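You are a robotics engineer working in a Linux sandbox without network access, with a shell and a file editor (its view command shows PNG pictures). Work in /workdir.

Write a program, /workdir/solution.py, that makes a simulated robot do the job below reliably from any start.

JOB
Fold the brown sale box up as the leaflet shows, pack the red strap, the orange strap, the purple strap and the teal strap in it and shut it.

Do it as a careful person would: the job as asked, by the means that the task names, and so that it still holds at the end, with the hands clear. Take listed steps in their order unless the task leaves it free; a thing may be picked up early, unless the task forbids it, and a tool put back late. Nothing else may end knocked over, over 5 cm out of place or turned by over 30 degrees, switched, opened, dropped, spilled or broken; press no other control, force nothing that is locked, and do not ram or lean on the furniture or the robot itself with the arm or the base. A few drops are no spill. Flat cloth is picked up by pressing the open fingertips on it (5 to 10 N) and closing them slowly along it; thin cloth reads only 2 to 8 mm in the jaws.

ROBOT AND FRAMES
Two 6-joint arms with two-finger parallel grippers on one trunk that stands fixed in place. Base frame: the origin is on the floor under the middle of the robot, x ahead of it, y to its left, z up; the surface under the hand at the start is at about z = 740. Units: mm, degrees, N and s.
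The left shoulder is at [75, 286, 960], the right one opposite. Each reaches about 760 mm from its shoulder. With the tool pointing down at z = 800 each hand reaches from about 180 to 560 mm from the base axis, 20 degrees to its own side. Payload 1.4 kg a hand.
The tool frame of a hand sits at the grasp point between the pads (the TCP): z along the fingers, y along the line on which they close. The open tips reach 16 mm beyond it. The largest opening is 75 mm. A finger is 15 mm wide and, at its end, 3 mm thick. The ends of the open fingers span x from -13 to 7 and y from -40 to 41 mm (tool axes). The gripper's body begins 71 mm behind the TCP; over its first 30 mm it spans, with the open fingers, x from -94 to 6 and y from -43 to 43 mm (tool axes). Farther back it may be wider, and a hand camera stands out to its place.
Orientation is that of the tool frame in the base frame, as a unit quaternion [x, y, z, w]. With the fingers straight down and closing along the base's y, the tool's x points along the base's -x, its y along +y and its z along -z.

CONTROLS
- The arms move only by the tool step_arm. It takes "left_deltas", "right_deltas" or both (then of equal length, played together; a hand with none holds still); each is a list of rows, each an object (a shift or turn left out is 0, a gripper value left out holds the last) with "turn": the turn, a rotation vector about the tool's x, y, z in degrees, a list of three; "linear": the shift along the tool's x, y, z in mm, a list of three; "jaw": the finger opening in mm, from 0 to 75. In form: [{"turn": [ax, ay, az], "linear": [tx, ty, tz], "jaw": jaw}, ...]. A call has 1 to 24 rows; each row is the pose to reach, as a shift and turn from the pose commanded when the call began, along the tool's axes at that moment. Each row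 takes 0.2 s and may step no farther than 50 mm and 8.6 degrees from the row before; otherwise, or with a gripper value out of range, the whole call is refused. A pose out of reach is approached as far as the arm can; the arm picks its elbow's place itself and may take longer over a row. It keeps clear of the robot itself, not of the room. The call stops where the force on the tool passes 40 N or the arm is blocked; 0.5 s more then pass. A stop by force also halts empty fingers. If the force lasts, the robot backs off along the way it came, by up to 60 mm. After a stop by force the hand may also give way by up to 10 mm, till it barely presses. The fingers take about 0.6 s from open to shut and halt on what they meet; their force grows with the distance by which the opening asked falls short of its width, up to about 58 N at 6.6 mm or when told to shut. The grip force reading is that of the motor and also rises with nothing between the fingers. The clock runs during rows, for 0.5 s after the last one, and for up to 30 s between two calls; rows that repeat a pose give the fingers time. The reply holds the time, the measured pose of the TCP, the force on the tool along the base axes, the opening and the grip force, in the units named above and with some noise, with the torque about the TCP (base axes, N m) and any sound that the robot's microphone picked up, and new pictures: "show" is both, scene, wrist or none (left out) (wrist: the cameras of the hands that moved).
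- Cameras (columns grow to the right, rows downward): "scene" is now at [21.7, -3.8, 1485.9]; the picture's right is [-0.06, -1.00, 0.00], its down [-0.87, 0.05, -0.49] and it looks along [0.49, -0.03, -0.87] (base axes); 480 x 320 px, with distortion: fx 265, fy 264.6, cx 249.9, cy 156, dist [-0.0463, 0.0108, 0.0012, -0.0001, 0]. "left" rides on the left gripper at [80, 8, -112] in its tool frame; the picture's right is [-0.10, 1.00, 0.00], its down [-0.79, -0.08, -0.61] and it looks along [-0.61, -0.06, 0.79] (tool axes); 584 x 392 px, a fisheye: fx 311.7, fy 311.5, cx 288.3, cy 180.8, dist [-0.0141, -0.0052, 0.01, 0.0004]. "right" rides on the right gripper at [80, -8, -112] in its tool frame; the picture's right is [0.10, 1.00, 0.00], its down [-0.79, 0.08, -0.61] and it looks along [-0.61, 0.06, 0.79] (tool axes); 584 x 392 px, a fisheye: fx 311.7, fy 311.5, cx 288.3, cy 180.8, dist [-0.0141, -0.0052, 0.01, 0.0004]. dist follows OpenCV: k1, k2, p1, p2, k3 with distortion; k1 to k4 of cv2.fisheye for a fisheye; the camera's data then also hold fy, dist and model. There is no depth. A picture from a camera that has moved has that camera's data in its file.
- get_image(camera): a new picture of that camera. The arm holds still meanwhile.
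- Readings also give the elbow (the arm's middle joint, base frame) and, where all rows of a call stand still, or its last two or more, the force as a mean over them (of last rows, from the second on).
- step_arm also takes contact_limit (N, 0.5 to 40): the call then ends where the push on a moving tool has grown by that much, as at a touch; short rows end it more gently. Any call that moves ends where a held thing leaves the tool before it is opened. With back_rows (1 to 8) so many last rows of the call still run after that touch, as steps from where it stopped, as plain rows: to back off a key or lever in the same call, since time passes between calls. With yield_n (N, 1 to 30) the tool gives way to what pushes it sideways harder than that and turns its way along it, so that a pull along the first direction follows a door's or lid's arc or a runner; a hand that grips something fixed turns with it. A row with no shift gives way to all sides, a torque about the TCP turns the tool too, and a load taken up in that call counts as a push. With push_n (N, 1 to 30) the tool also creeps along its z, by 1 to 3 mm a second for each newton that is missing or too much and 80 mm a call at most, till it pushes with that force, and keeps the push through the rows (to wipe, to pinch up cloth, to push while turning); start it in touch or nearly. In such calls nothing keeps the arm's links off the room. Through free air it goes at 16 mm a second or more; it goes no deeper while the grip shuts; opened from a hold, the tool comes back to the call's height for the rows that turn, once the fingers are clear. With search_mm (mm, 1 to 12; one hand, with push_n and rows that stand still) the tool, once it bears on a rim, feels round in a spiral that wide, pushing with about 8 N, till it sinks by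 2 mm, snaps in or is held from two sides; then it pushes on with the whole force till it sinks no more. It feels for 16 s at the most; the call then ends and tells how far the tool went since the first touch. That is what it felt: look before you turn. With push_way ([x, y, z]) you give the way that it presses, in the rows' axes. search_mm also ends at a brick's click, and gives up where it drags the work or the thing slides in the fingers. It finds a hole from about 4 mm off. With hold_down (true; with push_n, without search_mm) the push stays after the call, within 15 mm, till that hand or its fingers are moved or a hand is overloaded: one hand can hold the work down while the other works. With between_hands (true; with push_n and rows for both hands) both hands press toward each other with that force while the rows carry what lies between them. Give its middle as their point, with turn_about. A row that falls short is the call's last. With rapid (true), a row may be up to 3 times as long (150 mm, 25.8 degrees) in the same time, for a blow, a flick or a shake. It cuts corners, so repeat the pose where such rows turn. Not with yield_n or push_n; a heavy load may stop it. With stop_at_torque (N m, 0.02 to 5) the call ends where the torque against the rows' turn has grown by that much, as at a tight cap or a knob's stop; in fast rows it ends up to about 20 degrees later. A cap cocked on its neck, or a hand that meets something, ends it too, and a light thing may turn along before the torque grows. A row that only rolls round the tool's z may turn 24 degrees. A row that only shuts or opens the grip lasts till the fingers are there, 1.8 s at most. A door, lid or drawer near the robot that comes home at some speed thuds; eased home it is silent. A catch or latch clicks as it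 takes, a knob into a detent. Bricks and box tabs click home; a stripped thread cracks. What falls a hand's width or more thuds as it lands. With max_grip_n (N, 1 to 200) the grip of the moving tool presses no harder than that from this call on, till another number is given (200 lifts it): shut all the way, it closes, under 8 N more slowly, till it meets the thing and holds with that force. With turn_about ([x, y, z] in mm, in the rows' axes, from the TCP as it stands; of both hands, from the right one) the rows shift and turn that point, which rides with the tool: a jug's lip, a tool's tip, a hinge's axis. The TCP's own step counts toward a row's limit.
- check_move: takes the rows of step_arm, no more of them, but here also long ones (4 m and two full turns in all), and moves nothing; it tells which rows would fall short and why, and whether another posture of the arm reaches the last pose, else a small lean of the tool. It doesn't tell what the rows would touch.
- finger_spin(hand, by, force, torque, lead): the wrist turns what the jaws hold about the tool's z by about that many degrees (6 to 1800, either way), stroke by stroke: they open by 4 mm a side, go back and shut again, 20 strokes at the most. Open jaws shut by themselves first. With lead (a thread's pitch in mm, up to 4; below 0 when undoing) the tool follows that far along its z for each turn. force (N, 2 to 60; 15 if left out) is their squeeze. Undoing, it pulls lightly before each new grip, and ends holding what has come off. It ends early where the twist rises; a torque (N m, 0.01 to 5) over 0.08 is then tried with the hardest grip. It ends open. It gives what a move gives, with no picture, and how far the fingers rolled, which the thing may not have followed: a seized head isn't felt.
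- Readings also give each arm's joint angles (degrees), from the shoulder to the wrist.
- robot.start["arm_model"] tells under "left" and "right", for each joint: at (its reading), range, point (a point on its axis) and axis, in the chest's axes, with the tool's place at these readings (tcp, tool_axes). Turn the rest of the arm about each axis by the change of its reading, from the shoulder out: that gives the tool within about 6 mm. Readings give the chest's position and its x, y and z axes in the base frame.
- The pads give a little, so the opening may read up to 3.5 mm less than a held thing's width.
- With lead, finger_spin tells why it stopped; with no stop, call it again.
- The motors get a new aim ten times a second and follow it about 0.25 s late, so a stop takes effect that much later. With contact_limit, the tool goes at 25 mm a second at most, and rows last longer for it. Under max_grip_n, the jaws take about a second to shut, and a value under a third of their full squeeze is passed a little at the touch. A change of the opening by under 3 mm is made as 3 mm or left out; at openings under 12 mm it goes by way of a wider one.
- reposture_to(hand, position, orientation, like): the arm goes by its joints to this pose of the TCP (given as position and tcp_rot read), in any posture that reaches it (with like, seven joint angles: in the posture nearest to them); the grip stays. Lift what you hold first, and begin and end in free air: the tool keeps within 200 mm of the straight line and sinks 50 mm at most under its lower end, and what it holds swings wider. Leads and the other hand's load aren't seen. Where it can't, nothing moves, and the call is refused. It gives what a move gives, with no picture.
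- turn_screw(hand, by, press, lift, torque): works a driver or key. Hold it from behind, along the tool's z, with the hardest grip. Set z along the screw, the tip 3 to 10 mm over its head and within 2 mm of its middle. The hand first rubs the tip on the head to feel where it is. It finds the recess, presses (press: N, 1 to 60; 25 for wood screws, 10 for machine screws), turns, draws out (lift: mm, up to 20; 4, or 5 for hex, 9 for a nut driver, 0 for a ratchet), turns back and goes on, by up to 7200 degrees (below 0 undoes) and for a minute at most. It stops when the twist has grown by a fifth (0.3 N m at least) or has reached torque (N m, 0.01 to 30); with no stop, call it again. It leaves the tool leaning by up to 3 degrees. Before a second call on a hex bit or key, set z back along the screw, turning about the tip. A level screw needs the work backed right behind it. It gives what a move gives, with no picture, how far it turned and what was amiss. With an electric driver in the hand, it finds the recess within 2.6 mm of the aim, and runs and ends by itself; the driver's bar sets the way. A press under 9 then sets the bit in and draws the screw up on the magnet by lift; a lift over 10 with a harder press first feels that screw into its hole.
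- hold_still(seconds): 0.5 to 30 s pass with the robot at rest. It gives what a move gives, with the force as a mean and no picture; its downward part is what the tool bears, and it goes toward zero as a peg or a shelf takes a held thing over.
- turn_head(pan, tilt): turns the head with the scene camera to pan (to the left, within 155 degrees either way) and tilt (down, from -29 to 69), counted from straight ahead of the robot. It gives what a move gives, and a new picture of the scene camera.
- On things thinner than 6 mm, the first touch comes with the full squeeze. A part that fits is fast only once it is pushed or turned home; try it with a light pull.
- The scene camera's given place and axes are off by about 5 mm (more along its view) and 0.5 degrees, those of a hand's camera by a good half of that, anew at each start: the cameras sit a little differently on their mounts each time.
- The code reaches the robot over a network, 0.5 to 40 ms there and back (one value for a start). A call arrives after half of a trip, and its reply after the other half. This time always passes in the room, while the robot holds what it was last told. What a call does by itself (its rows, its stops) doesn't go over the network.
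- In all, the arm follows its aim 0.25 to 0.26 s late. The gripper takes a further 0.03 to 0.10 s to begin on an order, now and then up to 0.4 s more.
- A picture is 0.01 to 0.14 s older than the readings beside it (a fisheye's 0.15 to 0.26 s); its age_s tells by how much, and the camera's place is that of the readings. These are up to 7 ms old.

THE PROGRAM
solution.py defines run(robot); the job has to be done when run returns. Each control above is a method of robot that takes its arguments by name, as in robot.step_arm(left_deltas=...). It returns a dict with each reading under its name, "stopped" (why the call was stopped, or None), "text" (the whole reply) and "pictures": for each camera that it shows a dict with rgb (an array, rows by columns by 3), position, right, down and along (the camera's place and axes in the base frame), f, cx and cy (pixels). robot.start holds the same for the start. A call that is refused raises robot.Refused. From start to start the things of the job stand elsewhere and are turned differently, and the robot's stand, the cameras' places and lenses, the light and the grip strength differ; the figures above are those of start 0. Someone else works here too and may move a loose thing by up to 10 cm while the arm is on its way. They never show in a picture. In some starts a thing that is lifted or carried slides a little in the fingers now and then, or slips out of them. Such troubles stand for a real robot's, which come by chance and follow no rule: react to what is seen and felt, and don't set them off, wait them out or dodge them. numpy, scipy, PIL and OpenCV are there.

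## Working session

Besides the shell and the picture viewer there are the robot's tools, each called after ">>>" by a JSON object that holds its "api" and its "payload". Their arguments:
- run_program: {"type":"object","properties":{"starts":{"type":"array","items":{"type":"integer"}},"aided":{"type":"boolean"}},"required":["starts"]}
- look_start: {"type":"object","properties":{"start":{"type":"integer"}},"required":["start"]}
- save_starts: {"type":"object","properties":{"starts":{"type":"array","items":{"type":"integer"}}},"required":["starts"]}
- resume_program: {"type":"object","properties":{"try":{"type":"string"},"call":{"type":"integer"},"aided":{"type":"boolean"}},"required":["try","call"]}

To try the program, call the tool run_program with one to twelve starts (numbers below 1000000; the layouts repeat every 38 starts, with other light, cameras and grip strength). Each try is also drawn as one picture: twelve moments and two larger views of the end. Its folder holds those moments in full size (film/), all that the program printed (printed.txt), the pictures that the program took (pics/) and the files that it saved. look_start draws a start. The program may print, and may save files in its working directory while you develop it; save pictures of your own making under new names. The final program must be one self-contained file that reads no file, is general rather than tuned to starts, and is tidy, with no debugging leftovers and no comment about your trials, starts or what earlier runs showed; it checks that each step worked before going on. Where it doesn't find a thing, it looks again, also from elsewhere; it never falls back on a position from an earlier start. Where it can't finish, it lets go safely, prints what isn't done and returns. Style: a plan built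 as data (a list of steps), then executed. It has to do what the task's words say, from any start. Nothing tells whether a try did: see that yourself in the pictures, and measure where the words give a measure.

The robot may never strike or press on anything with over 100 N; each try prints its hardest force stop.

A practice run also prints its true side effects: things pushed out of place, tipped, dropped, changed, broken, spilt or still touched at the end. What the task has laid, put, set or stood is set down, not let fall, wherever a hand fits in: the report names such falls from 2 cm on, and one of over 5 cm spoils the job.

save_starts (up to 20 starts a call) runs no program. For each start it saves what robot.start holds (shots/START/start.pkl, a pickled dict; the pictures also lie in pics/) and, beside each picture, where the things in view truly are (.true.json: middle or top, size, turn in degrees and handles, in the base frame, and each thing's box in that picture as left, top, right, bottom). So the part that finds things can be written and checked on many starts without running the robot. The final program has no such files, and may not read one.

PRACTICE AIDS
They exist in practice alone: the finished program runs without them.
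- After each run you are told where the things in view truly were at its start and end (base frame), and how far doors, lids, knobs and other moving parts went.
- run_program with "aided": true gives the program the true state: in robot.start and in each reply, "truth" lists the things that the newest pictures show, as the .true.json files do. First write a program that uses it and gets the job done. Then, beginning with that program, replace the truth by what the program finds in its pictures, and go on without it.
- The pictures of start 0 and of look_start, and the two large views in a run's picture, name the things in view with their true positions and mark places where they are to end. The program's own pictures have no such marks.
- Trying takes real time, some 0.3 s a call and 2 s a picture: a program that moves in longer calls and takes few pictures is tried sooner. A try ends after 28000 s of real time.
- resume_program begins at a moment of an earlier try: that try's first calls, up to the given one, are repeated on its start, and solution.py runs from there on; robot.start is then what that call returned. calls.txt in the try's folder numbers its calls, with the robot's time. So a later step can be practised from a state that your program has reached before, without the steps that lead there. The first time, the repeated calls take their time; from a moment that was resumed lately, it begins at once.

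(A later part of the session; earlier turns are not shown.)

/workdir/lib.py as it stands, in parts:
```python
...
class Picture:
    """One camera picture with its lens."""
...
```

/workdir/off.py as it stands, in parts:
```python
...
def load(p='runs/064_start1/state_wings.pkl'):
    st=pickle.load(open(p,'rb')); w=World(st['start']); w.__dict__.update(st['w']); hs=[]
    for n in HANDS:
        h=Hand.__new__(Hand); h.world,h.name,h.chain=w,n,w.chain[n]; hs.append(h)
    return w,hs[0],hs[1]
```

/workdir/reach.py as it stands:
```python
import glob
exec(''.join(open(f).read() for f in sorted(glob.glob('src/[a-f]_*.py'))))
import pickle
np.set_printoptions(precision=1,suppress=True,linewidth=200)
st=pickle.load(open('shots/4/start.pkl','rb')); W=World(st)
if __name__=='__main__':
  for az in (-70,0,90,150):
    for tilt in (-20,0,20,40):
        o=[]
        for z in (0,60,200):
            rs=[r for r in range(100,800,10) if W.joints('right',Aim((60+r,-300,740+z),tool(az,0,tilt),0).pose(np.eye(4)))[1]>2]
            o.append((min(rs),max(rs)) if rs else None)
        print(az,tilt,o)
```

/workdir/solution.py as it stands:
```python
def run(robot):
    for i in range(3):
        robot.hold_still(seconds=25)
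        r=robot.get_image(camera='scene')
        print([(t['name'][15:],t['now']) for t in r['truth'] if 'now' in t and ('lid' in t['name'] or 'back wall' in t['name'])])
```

View /workdir/v/a.png

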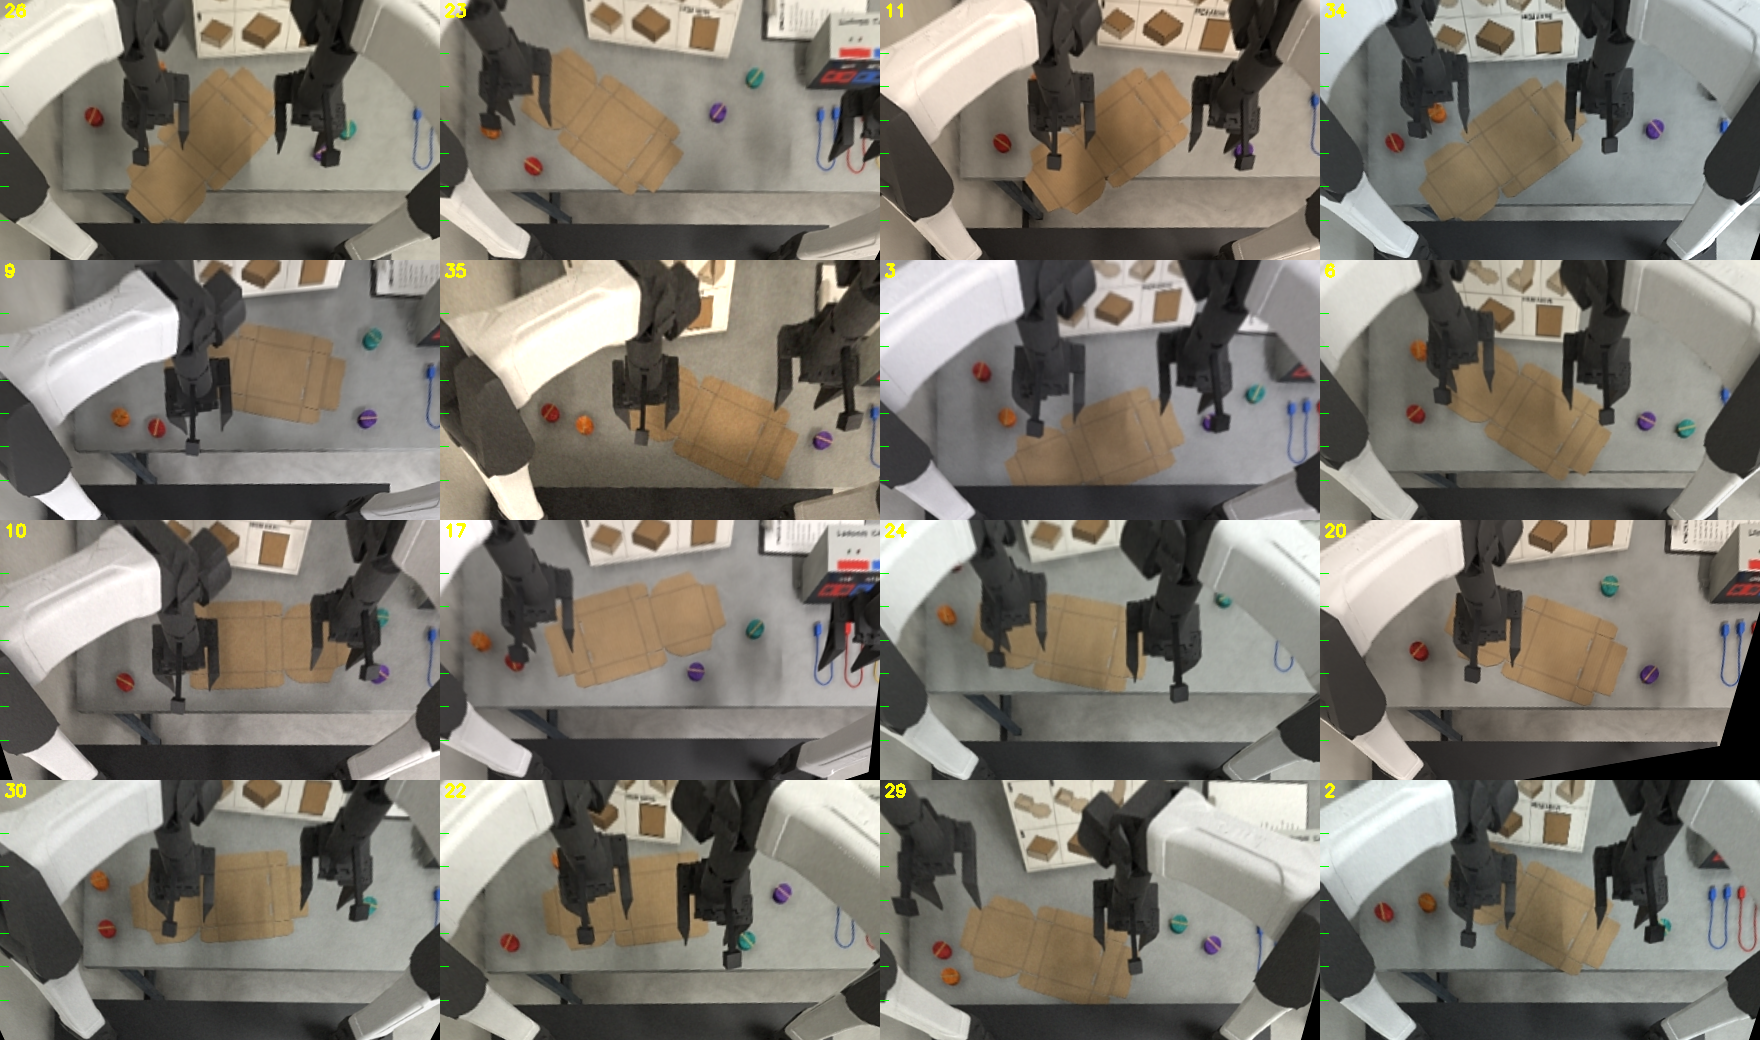

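```bash
cd /workdir && for r in 046 048 053 064; do echo "=== $r"; awk '/^def go\(D/{p=1} p' runs/${r}_start1/solution.py | cut -c1-260 | head -32; done; for r in 046 048; do echo "=== $r"; grep -v '^  look' runs/${r}_start1/printed.txt | cut -c1-330 | head -32; done
```

```text
=== 046
def go(D,L,R):
    def sc(t): D.r.get_image(camera='scene'); print(t,{SH[k]:round(v,1) for k,v in D.r.ang.items() if k[:4] in('side','fron','back') and abs(v)>1})
    sc('start')
    for goal,dw in ((146,5),(146,100),(153,100)):
        flatten(D,R,'side+',vec(SIDE,-30,0),X,49.5,90,goal=goal,dwell=dw)
        for t in (1,10):
            D.r.hold_still(seconds=t); sc('after %d'%t)
    D.r.hold_still(seconds=30); sc('after 30')
    D.mark('sides')
=== 048
def go(D,L,R):
    unhold(D,L); D.park(L)
    for roll in (26,32,32,32):
        rho=D.r.ang['inner']+D.r.ang['top']
        if rho<12: stroke(D,R,'inner',vec(-15,-INNER+3,0),-Y,49.3,tool(0),rest=rho,roll=roll,grip=8)
    D.park(R); hold(D,R,(0,-121),tool(90,90,38))
    ear(D,L,1,1,170); ear(D,L,-1,1,170); D.mark('be')
    D.park(L); unhold(D,R); D.park(R); hold(D,L,(0,150),tool(-90,-90,35),15)
    ear(D,R,1,-1,164); ear(D,R,-1,-1,164); D.mark('fe')
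    for s in (-1,1): upright(D,R,s)
    D.park(R); unhold(D,L); hold(D,L,(0,28),tool(-90,-90,40),20); D.mark('held')
    front(D,R); D.mark('front')
=== 053
def go(D,L,R):
    h=R
    h.go(Aim((0,-83,70),tool(0),0)); h.settle()
    for f in (0,12,22):
        h.go(Aim((0,-82.5,53),tool(0),0,0,-f*Z,speed=40),rest=3); D.log(h,'press%d'%f)
    h.go(Aim((0,-83,90),tool(0),0)); D.log(h,'up'); D.park(R); unhold(D,L); D.mark('seated')
    crease(D,L,'flap',vec(0,FLAP,0),Y,40.4,tool(0),176,94,flat=15,dwell=5); D.mark('flap')
    for s,m in ((1,'+'),(-1,'-')): crease(D,L,'wing'+m,vec(s*WING,225,0),s*X,40.8,tool(-90),172,88,flat=15,dwell=5)
    D.mark('wings')
=== 064
def go(D,L,R):
    crease(D,L,'wing+',vec(WING,225,0),X,40.8,tool(-90),168,88,flat=18,dwell=8)
    D.park(L); D.look()
    D.mark('wings')
=== 046
start {'BE-': -16.9, 'FE-': -16.7, 'S-': 88.6, 'S+': 83.6}
flat t0 |145 FE+ -2 S+ 137 BE+ -2 |146 FE+ -4 BE+ -4 [8.7 0.1 4.8] | r tip [101.9 -32.   68.3] F[-2. -2. -2.] w0 g0 | box-1+0+0° FE+ -1 S+ 84 BE+ -1
after 1 {'BE-': -16.9, 'FE-': -16.7, 'S-': 88.6, 'S+': 83.6}
after 10 {'BE-': -16.9, 'FE-': -16.7, 'S-': 88.6, 'S+': 83.6}
flat t0 |145 FE+ -3 S+ 137 BE+ -3 |146 FE+ -5 S+ 138 BE+ -6 [ 5.  -1.9  5. ] | r tip [102.  -30.5  68.6] F[ 1.  1. -2.] w0 g0 | box-0-0-1° FE+ -1 S+ 84 BE+ -1
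after 1 {'BE-': -16.9, 'FE-': -16.7, 'S-': 88.6, 'S+': 83.6}
after 10 {'BE-': -16.9, 'FE-': -16.7, 'S-': 88.6, 'S+': 83.6}
flat t0 |145 FE+ -4 S+ 138 BE+ -4|147 FE+ -7 S+ 140 BE+ -7|149 FE+ -9 S+ 141 BE+ -9|152 FE+ -12 S+ 142 BE+ -12 |156 FE+ -28 S+ 148 BE+ -28 [ 5.8 -2.3 14.1] | r tip [103.5 -32.6  69.8] F[ 1.  1. -2.] w0 g0 | box+0+0+0° FE+ -13 S+ 88 BE+ -13
after 1 {'BE-': -16.9, 'FE-': -16.7, 'S-': 88.6, 'FE+': -12.7, 'S+': 88.4, 'BE+': -12.9}
after 10 {'BE-': -16.9, 'FE-': -16.7, 'S-': 88.6, 'FE+': -12.7, 'S+': 88.4, 'BE+': -12.9}
after 30 {'BE-': -16.9, 'FE-': -16.7, 'S-': 88.6, 'FE+': -12.7, 'S+': 88.4, 'BE+': -12.9}
== mark sides call 191
=== 048
inner d20 |-6 w62 x11 BE- -17 FE- -17 S- 88 FE+ -13 S+ 88 BE+ -13 |26 w55 x13 T 16 I 19 | rest T 1 I 3
inner d20 |-6 w62 x13  |32 w53 x11 T 18 I 24 | rest T 2 I 6
inner d20 |-2 w70 x21  |32 w59 x20 T 17 I 38 | rest T 4 I 14
ear t0 az71 | 40 BE+ 29 | 98 S+ 87 BE+ 100 | r BE+ 50 | 80 w62 BE+ 76 | 130 w55 S+ 85 BE+ 127 | 170 w13 BE+ 172 | l tip [77.  99.8 67.4] F[ 1. -2. -2.] w54 g0 | box+1-0+0° S+ 84 BE+ 87
ear t10 az64 | 40 BE- 38 | 98 BE- 94 S- 87 S+ 81 BE+ 113 | r BE- 46 S- 85 BE+ 87 | 80 w65 BE- 81 | 130 w60 BE- 123 | 170 w18 BE- 172 S- 95 | l tip [-66.6 119.5  66.5] F[-1.  1. -1.] w58 g0 | box-0-0-1° BE- 88 S- 86
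== mark be call 249
ear t0 az85 | 40 T 3 FE+ 34 | 98 FE+ 96 | r FE+ 47 | 80 w59 FE+ 75 S+ 86 | 130 w53 FE+ 127 S+ 81 | 164 w14 FE+ 164 S+ 90 | r tip [  78.3 -108.9   66.4] F[-0.  0. -2.] w52 g0 | box+0+0+0° FE+ 82
ear t0 az85 | 40 FE- 32 | 98 FE- 94 S- 89 FE+ 102 | r FE- 46 | 80 w59 FE- 80 S- 87 | 130 w52 FE- 129 | 164 w13 FE- 169 S- 91 | r tip [ -70.1 -113.8   68.9] F[ 1.  1. -2.] w52 g0 | box+0+0+0° FE- 85
== mark fe call 280
upright t0 S- 92 | r tip [-96.4 -26.9  79. ] F[ 0.  0. -2.] w0 g0 | box+0+0+0° S- 89
upright t0 FE+ 82 S+ 92 tilt1 | r tip [ 94.9 -28.5  72.8] F[ 1.  1. -2.] w0 g0 | box+0+0+0° S+ 89
== mark held call 294
in r tip [   2.6 -183.1    3.4] F[ 2. -4.  0.] w0 g12 | box+0+0+0° 
arc r tip [ -0.8 -91.8  61.9] F[ 1. -2. -1.] w0 g12 | box+0+0+0° FE- 89 F 84 T 9 I 18 S- 88 FE+ 89 S+ 85
top45 20 r tip [ -1.3 -83.3  60.1] F[ 1. -7. 11.] w0 g12 | box+0+0+0° FE- 97 F 91 T 15 FE+ 96
top90 15 r tip [ -0.8 -87.6  57.3] F[-3. -4. 17.] w0 g12 | box+0+0+0° FE- 94 T 7 I 17 FE+ 93
top90 40 r tip [ -0.7 -87.6  57.5] F[-2. -6. 19.] w34 g0 | box+0+0+0° FE- 96 T 10 FE+ 94
top90 70 r tip [  -5.2 -101.7   23.1] F[ 1. -3.  5.] w26 g0 | box+0+0+0° FE- 91 T 11 I 20 FE+ 91
top90 90 r tip [  -4.3 -102.1   20.4] F[-2. -2.  3.] w14 g0 | box+0+0+0° T 9
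pinch r tip [ -2.  -97.4  21.1] F[-2. -6. -1.] w0 g38 | box+0+0+0° T 12 I 23
press r tip [  -0.3 -101.1   13.7] F[ 0. -4. 12.] w0 g38 | box+0+0+0° T 14
open r tip [  -0.7 -102.4   16. ] F[ -2. -10.   0.] w39 g0 | box+0+0+0° FE- 121 I 17 S- 86 FE+ 107
up r tip [  0.5 -74.5  85.4] F[-1. -2. -1.] w40 g0 | box+0+0+1° FE- 90 T 8 I 19 FE+ 90
== mark front call 310
```

```bash
cd /workdir && for r in 053 064; do echo "=== $r"; grep -v '^  look' runs/${r}_start1/printed.txt | cut -c1-300 | head -24; done; cat src/x_cal.py | head -50
```

```text
=== 053
press0 r tip [  0.4 -81.2  54.8] F[ 1. -0.  4.] w1 g0 | box-0-1+0° BE- 88 FE- 90 F 90 T 80 I 99 S- 90 FE+ 90 S+ 90 BE+ 87
press12 r tip [  0.5 -81.6  53.9] F[ 2.  1. 16.] w1 g1 | box-0-1+0° 
press22 r tip [  0.6 -81.8  52.5] F[-1. -1. 26.] w1 g0 | box-0-1+0° T 88 I 91
up r tip [  2.8 -80.6  90.4] F[-0.  1. -2.] w1 g0 | box-0-1+0° 
== mark seated call 325
flap d29 |-6 w62 x22  |18 w58 x26 FL 34 | rest FL 11
flap d29 |-2 w68 x30  |30 w51 x24 FL 65 | rest FL 31
flap d32 |0 w68 x32 FL 32 |30 w21 x31 FL 137 | rest FL 70
flap d53 |27 w40 x54 FL 132 |5 w37 x55 FL 161 F19 | rest FL 88
flap d56 |26 w39 x56 FL 137 |5 w39 x57 FL 161 F19 | rest FL 93
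flap d56 |26 w41 x57 FL 132 |5 w41 x58 FL 157 F18 | rest FL 93
flap d56 |26 w41 x59 FL 135 |5 w41 x60 FL 160 F19 | rest FL 94
== mark flap call 392
wing+ d28 |-6 w52 x12  |18 w31 x7 W+ 4 | rest 
wing+ d28 |-6 w47 x10  |18 w28 x5 W+ 10 | rest 
wing+ d29 |-2 w68 x29  |30 w47 x12 W+ 46 | rest W+ 25
wing+ d30 |-2 w68 x32  |30 w42 x33 W+ 94 | rest W+ 47
wing+ d39 |18 w57 x33 W+ 68 |38 w27 x29 W+ 118 |5 w27 x29 W+ 96 F15 | rest W+ 63
wing+ d49 |31 w35 x40 W+ 118 |5 w33 x34 W+ 99 F14 | rest W+ 64
wing+ d49 |30 w36 x44 W+ 117 |5 w35 x38 W+ 99 F16 | rest W+ 65
   !! left hand OOR: row 4 (row 4: the arm would meet the robot's body; short by 25.0 mm and 0.0 degrees)
   !! left hand OOR: row 1 (row 1: the arm would meet the robot's body; short by 17.0 mm and 2.0 degrees)
TROUBLE blocked
=== 064
wing+ d30 |-1 w75 x32 z1.6 F-1,25 g0 W- 89 BE- 87 FE- 90 F 89 T 88 I 91 FL 94 S- 90 FE+ 90 S+ 90 W+ 10 BE+ 86 |-1 w73 x33 z1.8 F3,20 g11  |30 w56 x32 z0.3 F4,18 g4 W+ 62 | rest W+ 28
wing+ d32 |0 w75 x34 z1.4 F1,26 g0  |0 w70 x36 z2.0 F-1,21 g6  |30 w40 x30 z0.3 F4,16 g2 W+ 86 |156 w27 x22 z0.3 F6,15 g0 W+ 96 |156 w17 x21 z0.0 F7,16 g0 W+ 110 | rest W+ 57
wing+ d46 |0 w75 x46 z1.1 F0,26 g0  |154 w23 x44 z1.1 F0,16 g0 W+ 148 |168 w23 x42 z1.7 F-1,17 g0 W+ 172 | rest W+ 95
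== mark wings call 628
import pickle
np.set_printoptions(precision=2,suppress=True,linewidth=160)
LAG=np.radians([.2,.8,.55,.55,.5,.45])
class A:
    def __init__(s,robot,h):
        s.r=robot;s.h=h;s.k=Chain(robot.start,h);s.read(robot.start);s.cmd=s.T.copy();s.want=s.T.copy();s.lag=np.zeros(6)
    def read(s,r):
        s.last=r;s.T=frame(Rotation.from_quat(r[s.h+'_tcp_rot']).as_matrix(),r[s.h+'_position']);s.q=np.radians(r[s.h+'_joint angles'])[Chain.JOINTS]
    def send(s,Ts,jaw,**kw):
        for i in range(0,len(Ts),24):
            rows=[]
            for T in Ts[i:i+24]:
                D=inv(s.cmd)@T; rows.append(dict(linear=D[:3,3].tolist(),turn=np.degrees(logm(D[:3,:3])).tolist(),jaw=jaw))
            r=s.r.step_arm(**{s.h+'_deltas':rows},**kw); s.read(r); s.cmd=T
            if r['stopped'] or 'out of reach' in r['text']:
                print('STOP',r['stopped'],[l for l in r['text'].split('\n') if 'reach' in l]); s.cmd=s.T.copy(); s.want=s.T.copy(); return False
        return True
    def go(s,T,jaw=75,step=35):
        d=gap(T,s.want); n=int(max(1,np.ceil(np.linalg.norm(d[:3])/step),np.ceil(np.degrees(np.linalg.norm(d[3:]))/6)))
        q,_=s.k.solve(s.want,s.q); Ts=[]
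        for i in range(1,n+1):
            U=nudge(s.want,d*i/n); q2,m=s.k.solve(U,q); s.lag=np.clip(s.lag+3*(q2-q),-LAG,LAG); q=q2
            Ts.append(nudge(U,s.k.forward(q)[1]@s.lag))
        s.want=T; return s.send(Ts,jaw)
    def settle(s,jaw=75):
        J=s.k.forward(s.q)[1]; e=np.linalg.solve(J,gap(s.want,s.T)); lag=np.linalg.solve(J,gap(s.cmd,s.T)); sg=np.sign(e)
        big=np.abs(e)*np.linalg.norm(J[:3],axis=0)>.35
        s.lag=np.where(big,sg*np.maximum(sg*lag,.8*LAG),lag-e)
        return s.send([nudge(s.want,J@s.lag)],jaw)
def run(robot):
    rng=np.random.default_rng(1); arms={h:A(robot,h) for h in HANDS}; LOG=[]
    box=[t for t in robot.start['truth'] if t['name']=='brown sale box'][0]; o=vec(*box['centre'][:2],740)
    for h,sg in (('left',-1),('right',1)): arms[h].go(frame(DOWN,(250,-sg*380,1000)))
    LOG.append(dict(h='scene',pic=robot.get_image(camera='scene')['pictures']['scene']))
    for h,sg in (('right',1),('left',-1)):
        a=arms[h]; n=0; 
        while n<20:
            R=tool(sg*rng.uniform(-40,130),sg*rng.uniform(-40,140),rng.uniform(0,35)); p=o+[rng.uniform(-90,90),sg*rng.uniform(-130,40),rng.uniform(55,150)]
            T=frame(R,p)
            if min(a.k.solve(nudge(a.want,gap(T,a.want)*f))[1] for f in (.25,.5,.75,1))<6: continue
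            n+=1; jaw=75 if n%4 else 0
            if not a.go(T,jaw): continue
            es=[gap(T,a.T)[:3]]
            for k in range(3): a.settle(jaw); es.append(gap(T,a.T)[:3])
            print(h,np.linalg.norm(es,axis=1),np.degrees(np.linalg.norm(gap(T,a.T)[3:])).round(2))
            r=robot.get_image(camera=h)
            LOG.append(dict(h=h,T=a.T,cmd=a.cmd,q=a.q,lag=a.lag,jaw=jaw,pic=r['pictures'][h],truth=r['truth']))
        a.go(frame(DOWN,(250,-sg*380,1000)))
    pickle.dump((robot.start,LOG),open('log.pkl','wb'))
```

```bash
cd /workdir && for r in 049 050 051 052; do echo "=== $r"; awk '/^def go\(D/{p=1} p' runs/${r}_start1/solution.py | cut -c1-260 | head -22;  grep -v '^  look' runs/${r}_start1/printed.txt | cut -c1-200 | head -22; done; for r in 030 031 033 041 043 044 045; do echo "=== $r"; awk '/^def go\(D/{p=1} p' runs/${r}_start1/solution.py | cut -c1-200 | head -8;  grep  '^side' runs/${r}_start1/printed.txt | cut -c1-200 | head -9; done
```

```text
=== 049
def go(D,L,R):
    front(D,R); D.mark('front')
in r tip [   3.4 -184.     3.9] F[ 5. -5. -0.] w0 g12 | box+0+0+0° BE- 88 FE- 85 T 3 I 14 S- 89 FE+ 82 S+ 89 BE+ 87
arc r tip [  0.  -83.   76.4] F[-0. -2. -1.] w0 g12 | box+0+0+0° FE- 89 F 85 T 10 I 22 S- 88 FE+ 89 S+ 85
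top35 20 r tip [ -0.2 -62.7  72. ] F[ 0. -3.  5.] w33 g0 | box+0+0+0° FE- 90 F 91 T 22 I 37 FE+ 91
top65 20 r tip [  0.2 -55.4  56.8] F[-3. -1.  5.] w37 g0 | box+0+0+0° T 52 I 38 FE+ 93
top88 25 r tip [  0.1 -57.3  41.7] F[-3. -1.  5.] w33 g0 | box+0+0+0° T 81 S- 89 S+ 88
top90 45 r tip [  0.5 -63.8  36.2] F[-3. -1.  6.] w26 g1 | box+0+0+0° F 88 T 96 S- 90 FE+ 90 S+ 90
   !! stop stopped in row 4 (right hand): the held thing left the tool; the commanded pose is now the measured one
top90 70 r tip [ -0.9 -71.5  32.7] F[ 1. -0. -0.] w18 g4 | box-1+1+1° FE- 90 I 60
top90 90 r tip [  0.3 -74.8  32. ] F[ 2.  4. 10.] w17 g22 | box-1+1+1° T 95 I 65
pinch r tip [  0.5 -72.5  32.3] F[-1. -1.  5.] w16 g28 | box-1+1+1° F 89 T 93 I 66
press r tip [  0.  -73.1  31.5] F[-0. -0. 21.] w16 g28 | box-1+1+1° 
open r tip [  0.2 -55.4  19.7] F[ 1.  0. -0.] w40 g0 | box+0-5+1° F 88 T 90 I 55
up r tip [  4.5 -51.7 109.5] F[ 0.  1. -1.] w40 g0 | box-1-10+0° FE- 87 F 51 T 54 I 36 FE+ 86 S+ 89
== mark front call 317
=== 050
def go(D,L,R):
    front(D,R); D.mark('front')
in r tip [   3.9 -184.7    3.7] F[ 4. -6.  0.] w0 g11 | box+0+0+0° BE- 88 FE- 85 T 3 I 14 S- 89 FE+ 82 S+ 89 BE+ 87
arc r tip [ -0.8 -83.2  75.9] F[-0. -2. -2.] w0 g12 | box+0+0+0° FE- 89 F 86 T 10 I 22 S- 87 FE+ 89 S+ 85
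top65 20 r tip [ -0.5 -55.1  56.1] F[-3. -3.  3.] w41 g0 | box+0+0+0° FE- 90 F 91 T 54 I 38 FE+ 94
top88 25 r tip [ -0.3 -53.6  38.7] F[-2. -1.  5.] w38 g0 | box+0+0+0° T 84 I 37 S- 89 S+ 89
top90 45 r tip [  1.  -54.7  24.2] F[-3. -0.  4.] w35 g1 | box+0+0+0° F 89 T 97 I 41 S- 90 FE+ 91 S+ 90
top90 62 r tip [  1.1 -65.   16.1] F[0. 1. 4.] w28 g1 | box+0+0+0° I 59 FE+ 90
== mark rolled call 305
pinch8 r tip [  1.1 -66.5  13.3] F[3. 3. 0.] w24 g12 | box+0+0+0° T 96 I 64
pinch14 r tip [  1.1 -66.7  13.3] F[ 2.  3. -1.] w23 g11 | box+0+0+0° 
pinch20 r tip [  1.1 -66.8  13.2] F[ 2.  2. -0.] w22 g17 | box-0-1+0° T 92 I 69
pinch28 r tip [  0.6 -74.6  13.6] F[2. 0. 0.] w13 g21 | box-0-1+0° T 71 I 104
pinch40 r tip [  0.7 -78.9  13.4] F[3. 2. 1.] w9 g31 | box-0-1+0° I 109
open r tip [  0.4 -58.6  12.3] F[-3. -1.  1.] w30 g0 | box-0-1+0° T 70
up r tip [  2.1 -59.2 110.2] F[ 1.  0. -2.] w40 g0 | box-0-1+0° 
== mark front call 313
=== 051
def go(D,L,R):
    h=R
    h.go(Aim((0,-83,70),tool(0),0)); h.settle()
    for f in (0,5,10,15,20,25):
        h.go(Aim((0,-82.5,54),tool(0),0,0,-f*Z,speed=40),rest=3); D.log(h,'press%d'%f)
    h.go(Aim((0,-83,80),tool(0),75)); D.log(h,'up')
    h.go(Aim((0,-83,20),tool(0),30)); 
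    for g in (30,45,60):
        h.go(Aim((0,-83.3,12),tool(0),0),rest=5,max_grip_n=g); D.log(h,'pinch%d'%g); print(D.r.last['text'][-200:])
    h.go(Aim((0,-83.3,12),tool(0),30),rest=3); h.go(Aim((0,-83,80),tool(0),75)); D.log(h,'up')
    unhold(D,L); D.park(L)
    h.go(Aim((0,-50,50),tool(-90,-90,0),75)); h.view()
    h.go(Aim((20,-10,60),tool(-90,-90,30),75)); h.view(); D.mark('front')
press0 r tip [  0.5 -80.8  56. ] F[-1. -1.  4.] w0 g43 | box-0-1+0° BE- 88 FE- 90 F 90 T 70 I 108 S- 90 FE+ 90 S+ 90 BE+ 87
press5 r tip [  0.9 -81.7  55.7] F[-2. -1.  8.] w0 g43 | box-0-1+0° 
press10 r tip [  0.9 -81.9  55.3] F[-2. -1. 15.] w0 g43 | box-0-1+0° 
press15 r tip [  0.9 -82.1  55. ] F[-1.  0. 20.] w0 g44 | box-0-1+0° 
press20 r tip [  0.9 -82.3  54.7] F[-2. -1. 24.] w0 g44 | box-0-1+0° 
press25 r tip [  0.3 -82.1  54.4] F[-0. -0. 29.] w0 g44 | box-0-1+0° 
up r tip [  3.3 -84.2  79.6] F[ 0. -0. -2.] w75 g0 | box-0-1+0° FE- 87 F 52 T 53 I 64 FE+ 86 S+ 89
   !! stop stopped in row 5 (right hand): the held thing left the tool; the commanded pose is now the measured one
   !! stop stopped in row 1 (right hand): the held thing left the tool; the commanded pose is now the measured one
pinch30 r tip [  -1.  -136.4    9.2] F[ 2. -0.  2.] w3 g30 | box-4+50+1° FE- 84 F 3 T 67 I 24 S- 89 FE+ 65
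t the tool's z of: [100.0, -140.0]
chest position: [-0.0, -0.1, 960.2]
chest axes: [[1.0, 0.0, 0.0], [0.0, 1.0, 0.0], [0.0, 0.0, 1.0]]
head pan, tilt: [-5.5, 60.6]
stops so far: 1, the hardest at 40 N
pinch45 r tip [  -1.2 -136.1    9.2] F[-1.  0.  2.] w3 g60 | box-4+50+1° T 69 I 21
t the tool's z of: [100.0, -140.0]
chest position: [-0.0, -0.1, 960.2]
chest axes: [[1.0, 0.0, 0.0], [0.0, 1.0, 0.0], [0.0, 0.0, 1.0]]
head pan, tilt: [-5.5, 60.6]
stops so far: 1, the hardest at 40 N
pinch60 r tip [  -1.2 -136.     9.2] F[-0. -0.  2.] w3 g60 | box-4+50+1° 
=== 052
def go(D,L,R):
    h=R
    def rep(t): a=D.r.ang; D.log(h,'%s F%.1f T%.1f I%.1f'%(t,a['front'],a['top'],a['inner']),1)
    for g in (32,45):
        h.go(Aim((0,-88.1,16),tool(0),0,-1,span=0),rest=10,max_grip_n=g); rep('pinch%d'%g)
        h.go(Aim((0,-83,16),tool(0),0),rest=5,max_grip_n=15); rep('ease15')
        h.go(Aim((0,-83,16),tool(0),0),rest=5,max_grip_n=7); rep('ease7')
        h.go(Aim((0,-83,9),tool(0),0,0,-10*Z,speed=15),rest=3); rep('down')
        if D.r.ang['top']>85: break
    h.go(Aim((0,-83,10),tool(0),30),rest=3); rep('open')
    h.go(Aim((0,-83.3,110),tool(0),40,0)); rep('up'); D.mark('front')
pinch32 F89.2 T72.1 I100.5 r tip [  1.  -74.7  15.9] F[ 4.  1. -0.] w14 g21 | box+0+0+0° BE- 88 FE- 90 F 89 T 72 I 100 S- 90 FE+ 90 S+ 90 BE+ 87
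ease15 F89.8 T69.5 I108.9 r tip [  0.2 -77.3  15.8] F[-4. -2.  0.] w10 g14 | box+0+0+0° T 70 I 109
ease7 F89.9 T69.5 I109.0 r tip [  0.1 -77.2  15.8] F[-5. -3. -1.] w10 g8 | box+0+0+0° 
down F89.9 T69.4 I109.2 r tip [  0.4 -77.8   9.7] F[ 0. -1. 12.] w10 g8 | box+0+0+0° 
pinch45 F90.0 T70.3 I109.9 r tip [ -0.8 -79.9  10.9] F[ 2.  2. -6.] w8 g45 | box+0-1+1° I 110
ease15 F90.0 T70.3 I109.8 r tip [ -1.6 -77.7  11. ] F[-1. -1. -0.] w9 g19 | box+0-1+1° 
ease7 F90.0 T70.4 I109.7 r tip [ -0.2 -77.3  11. ] F[-0. -1.  0.] w9 g8 | box-0-1+0° T 70
   !! heard: click, click
down F89.8 T80.0 I100.4 r tip [  0.7 -78.    8.3] F[-1. -1. 11.] w9 g8 | box-0-1+0° T 80 I 100
open F89.5 T79.6 I99.4 r tip [ -0.9 -64.9   8.6] F[-1.  0. -2.] w30 g0 | box-0-1+0° I 99
up F89.5 T79.6 I99.4 r tip [  1.8 -59.6 106.8] F[-0. -1. -0.] w40 g0 | box-0-1+0° 
== mark front call 315
=== 030
side+ d20 |-3 w64 x16  |18 w60 x18 S+ 28 | rest S+ 8
side+ d20 |-2 w64 x19  |30 w51 x13 S+ 45 | rest S+ 21
side+ d21 |-2 w63 x21  |30 w45 x10 S+ 58 | rest S+ 28
side+ d23 |-2 w63 x24  |30 w41 x23 S+ 84 | rest S+ 41
side+ d29 |18 w51 x35 S+ 81 |29 w35 x36 S+ 108 |33 w21 x36 S+ 134 | rest S+ 69
side+ d49 |18 w70 x57 S+ 85 |27 w55 x58 S+ 107 |27 w34 x54 FE+ -10 S+ 140 BE+ -10 | rest FE+ 0 S+ 75 BE+ 0
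side- d20 |-3 w70 x18  |18 w64 x17 S- 28 | rest S- 8
side- d20 |-2 w68 x19  |30 w58 x16 S- 52 | rest S- 23
side- d22 |-2 w66 x19  |30 w41 x7 S- 74 | rest S- 36
=== 031
=== 033
def go(D,L,R):
    D.park(L)
    hold(D,R,(0,-150),tool(30))
    for s in (1,-1): ear(D,L,s,1)
    unhold(D,R); D.park(L); D.mark('be')
    stroke(D,R,'inner',vec(0,-INNER,0),-Y,46.2,tool(0),rest=0)
    stroke(D,R,'inner',vec(0,-INNER,0),-Y,46.2,tool(0),rest=D.r.ang['inner']+D.r.ang['top'])
    D.mark('in'); D.park(R); D.look()
=== 041
def go(D,L,R):
    D.r.ang.update({'side-':74.5,'side+':74.5})
    D.park(R)
    hold(D,L,(0,150),tool(-90,-90,35),15)
    for s,m in ((-1,'-'),(1,'+')): flatten(D,R,'side'+m,vec(s*SIDE,-20,0),s*X,49.5,90)
    D.mark('sides')
    for s in (1,-1): ear(D,R,s,-1)
    unhold(D,L); D.mark('fe'); D.park(L)
=== 043
def go(D,L,R):
    D.r.ang.update({'side-':74.5,'side+':74.5})
    D.park(R)
    hold(D,L,(0,150),tool(-90,-90,35),15)
    for s,m in ((-1,'-'),(1,'+')): flatten(D,R,'side'+m,vec(s*SIDE,-20,0),s*X,49.5,90)
    D.mark('sides')
    for s in (1,-1): ear(D,R,s,-1)
    unhold(D,L); D.mark('fe'); D.park(L)
=== 044
def go(D,L,R):
    unhold(D,L); D.park(L)
    for roll in (26,32,32):
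        rho=D.r.ang['inner']+D.r.ang['top']
        if rho<12: stroke(D,R,'inner',vec(-15,-INNER+3,0),-Y,49.3,tool(0),rest=rho,roll=roll)
    D.park(R); hold(D,L,(0,150),tool(-90,-90,35),15); D.mark('in')
    for s in (1,-1): ear(D,R,s,-1)
    unhold(D,L); D.mark('fe'); D.park(L)
=== 045
def go(D,L,R):
    hold(D,L,(0,28),tool(-90,-90,40),22)
    lift(D,R,vec(0,-FRONT,0),-Y,INNER_EDGE-FRONT,tool(0),tag='front',upto=25)
    lift(D,R,vec(SIDE,-10,0),X,49.5,tool(90,90,35),tag='far')
    lift(D,R,vec(-SIDE,-10,0),-X,49.5,tool(90,90,35),tag='near')
    unhold(D,L); D.park(L); hold(D,R,(0,205),tool(90,90,40),22)
    lift(D,L,vec(0,FLAP,0),Y,40.4,tool(0),tag='flap')
    lift(D,L,vec(WING,240,0),X,40.8,tool(-90,-90,35),tag='farw')
```

```bash
cd /workdir && cat > t4.py <<'E'
from lib import *
import pickle,json,glob
from lay import things
np.set_printoptions(precision=2,suppress=True,linewidth=200)
S={}
def wb(rgb):
    sm=cv2.GaussianBlur(rgb,(0,0),.7); mx=sm.max(2); pl=(np.ptp(sm,axis=2)<.3*mx)&(mx>.3*np.percentile(mx,95))
    g=np.median(sm[pl],0); return sm/g,g
for s in range(38):
    st=pickle.load(open(f'shots/{s}/start.pkl','rb'))
    for cam in ('scene','left','right'):
        P=Picture(st['pictures'][cam]); c,g=wb(P.rgb); hsv=cv2.cvtColor(c,cv2.COLOR_RGB2HSV)
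        for t in json.load(open(f'shots/{s}/pics/000_{cam}.true.json'))['things']:
            n=t['name']
            if n.endswith('strap') or n=='brown sale box':
                l,tp,r,b=t['box'] if 'box' in t else t['box_px']
                pa=hsv[int(tp):int(b)+1,int(l):int(r)+1].reshape(-1,3); pa=pa[pa[:,1]>.35]
                if len(pa)>30:
                    h=(pa[:,0]+20)%360-20; m=np.median(h); k=np.abs(h-m)<12
                    if k.sum()>20: S.setdefault((n,cam=='scene'),[]).append((m,np.median(pa[k,1]),np.median(pa[k,2])))
for k in sorted(S):
    a=np.array(S[k]); print(k,len(a),'H',np.percentile(a[:,0],[0,10,50,90,100]),'S',np.percentile(a[:,1],[0,10,50,90,100]),'V',np.percentile(a[:,2],[0,10,50,90,100]))
E
python3 -c "
import json
print(json.load(open('/workdir/shots/0/pics/000_scene.true.json'))['things'][1])"; python3 t4.py
```

```text
{'name': 'red strap', 'centre': [459.0, 346.0, 750.0], 'size': [50.0, 50.0, 20.0], 'yaw': 171.0, 'tilt': 0, 'foot_top_z': [740.0, 760.0], 'box': [125, 147, 142, 164]}Traceback (most recent call last):
  File "/workdir/t4.py", line 16, in <module>
    l,tp,r,b=t['box'] if 'box' in t else t['box_px']
                                         ~^^^^^^^^^^
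KeyError: 'box_px'
```

```bash
cd /workdir && sed -i "s/            if n.endswith('strap') or n=='brown sale box':/            if 'box' in t and (n.endswith('strap') or n=='brown sale box'):/" t4.py && python3 t4.py
```

```text
('brown sale box', False) 68 H [32.04 32.32 32.72 33.26 33.9 ] S [0.35 0.36 0.36 0.37 0.39] V [0.63 0.77 0.9  1.07 1.19]
('brown sale box', True) 35 H [32.16 32.55 33.05 33.28 33.81] S [0.35 0.35 0.36 0.36 0.37] V [0.63 0.69 0.76 0.88 0.9 ]
('orange strap', False) 57 H [21.69 22.68 24.19 24.87 25.4 ] S [0.59 0.69 0.73 0.77 0.8 ] V [0.53 0.73 0.97 1.12 1.4 ]
('orange strap', True) 26 H [22.54 23.48 24.15 25.07 25.13] S [0.55 0.62 0.69 0.72 0.74] V [0.59 0.66 0.79 0.91 0.97]
('purple strap', False) 57 H [255.44 261.26 262.55 263.38 264.32] S [0.43 0.53 0.57 0.59 0.6 ] V [0.64 0.75 0.91 1.   1.18]
('purple strap', True) 31 H [261.21 261.85 262.87 264.26 264.78] S [0.47 0.48 0.51 0.55 0.57] V [0.54 0.62 0.78 0.87 0.95]
('red strap', False) 60 H [-1.26  0.94  1.95  3.28  6.83] S [0.53 0.63 0.68 0.72 0.75] V [0.39 0.59 0.73 0.86 0.97]
('red strap', True) 34 H [2.13 2.47 3.55 5.02 6.13] S [0.54 0.61 0.65 0.68 0.71] V [0.53 0.57 0.65 0.71 0.79]
('teal strap', False) 61 H [177.83 179.   180.17 181.73 184.35] S [0.41 0.56 0.6  0.65 0.67] V [0.55 0.67 0.81 0.9  1.04]
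('teal strap', True) 27 H [177.89 178.3  180.03 181.71 182.23] S [0.44 0.47 0.53 0.56 0.6 ] V [0.49 0.59 0.75 0.84 0.88]
```

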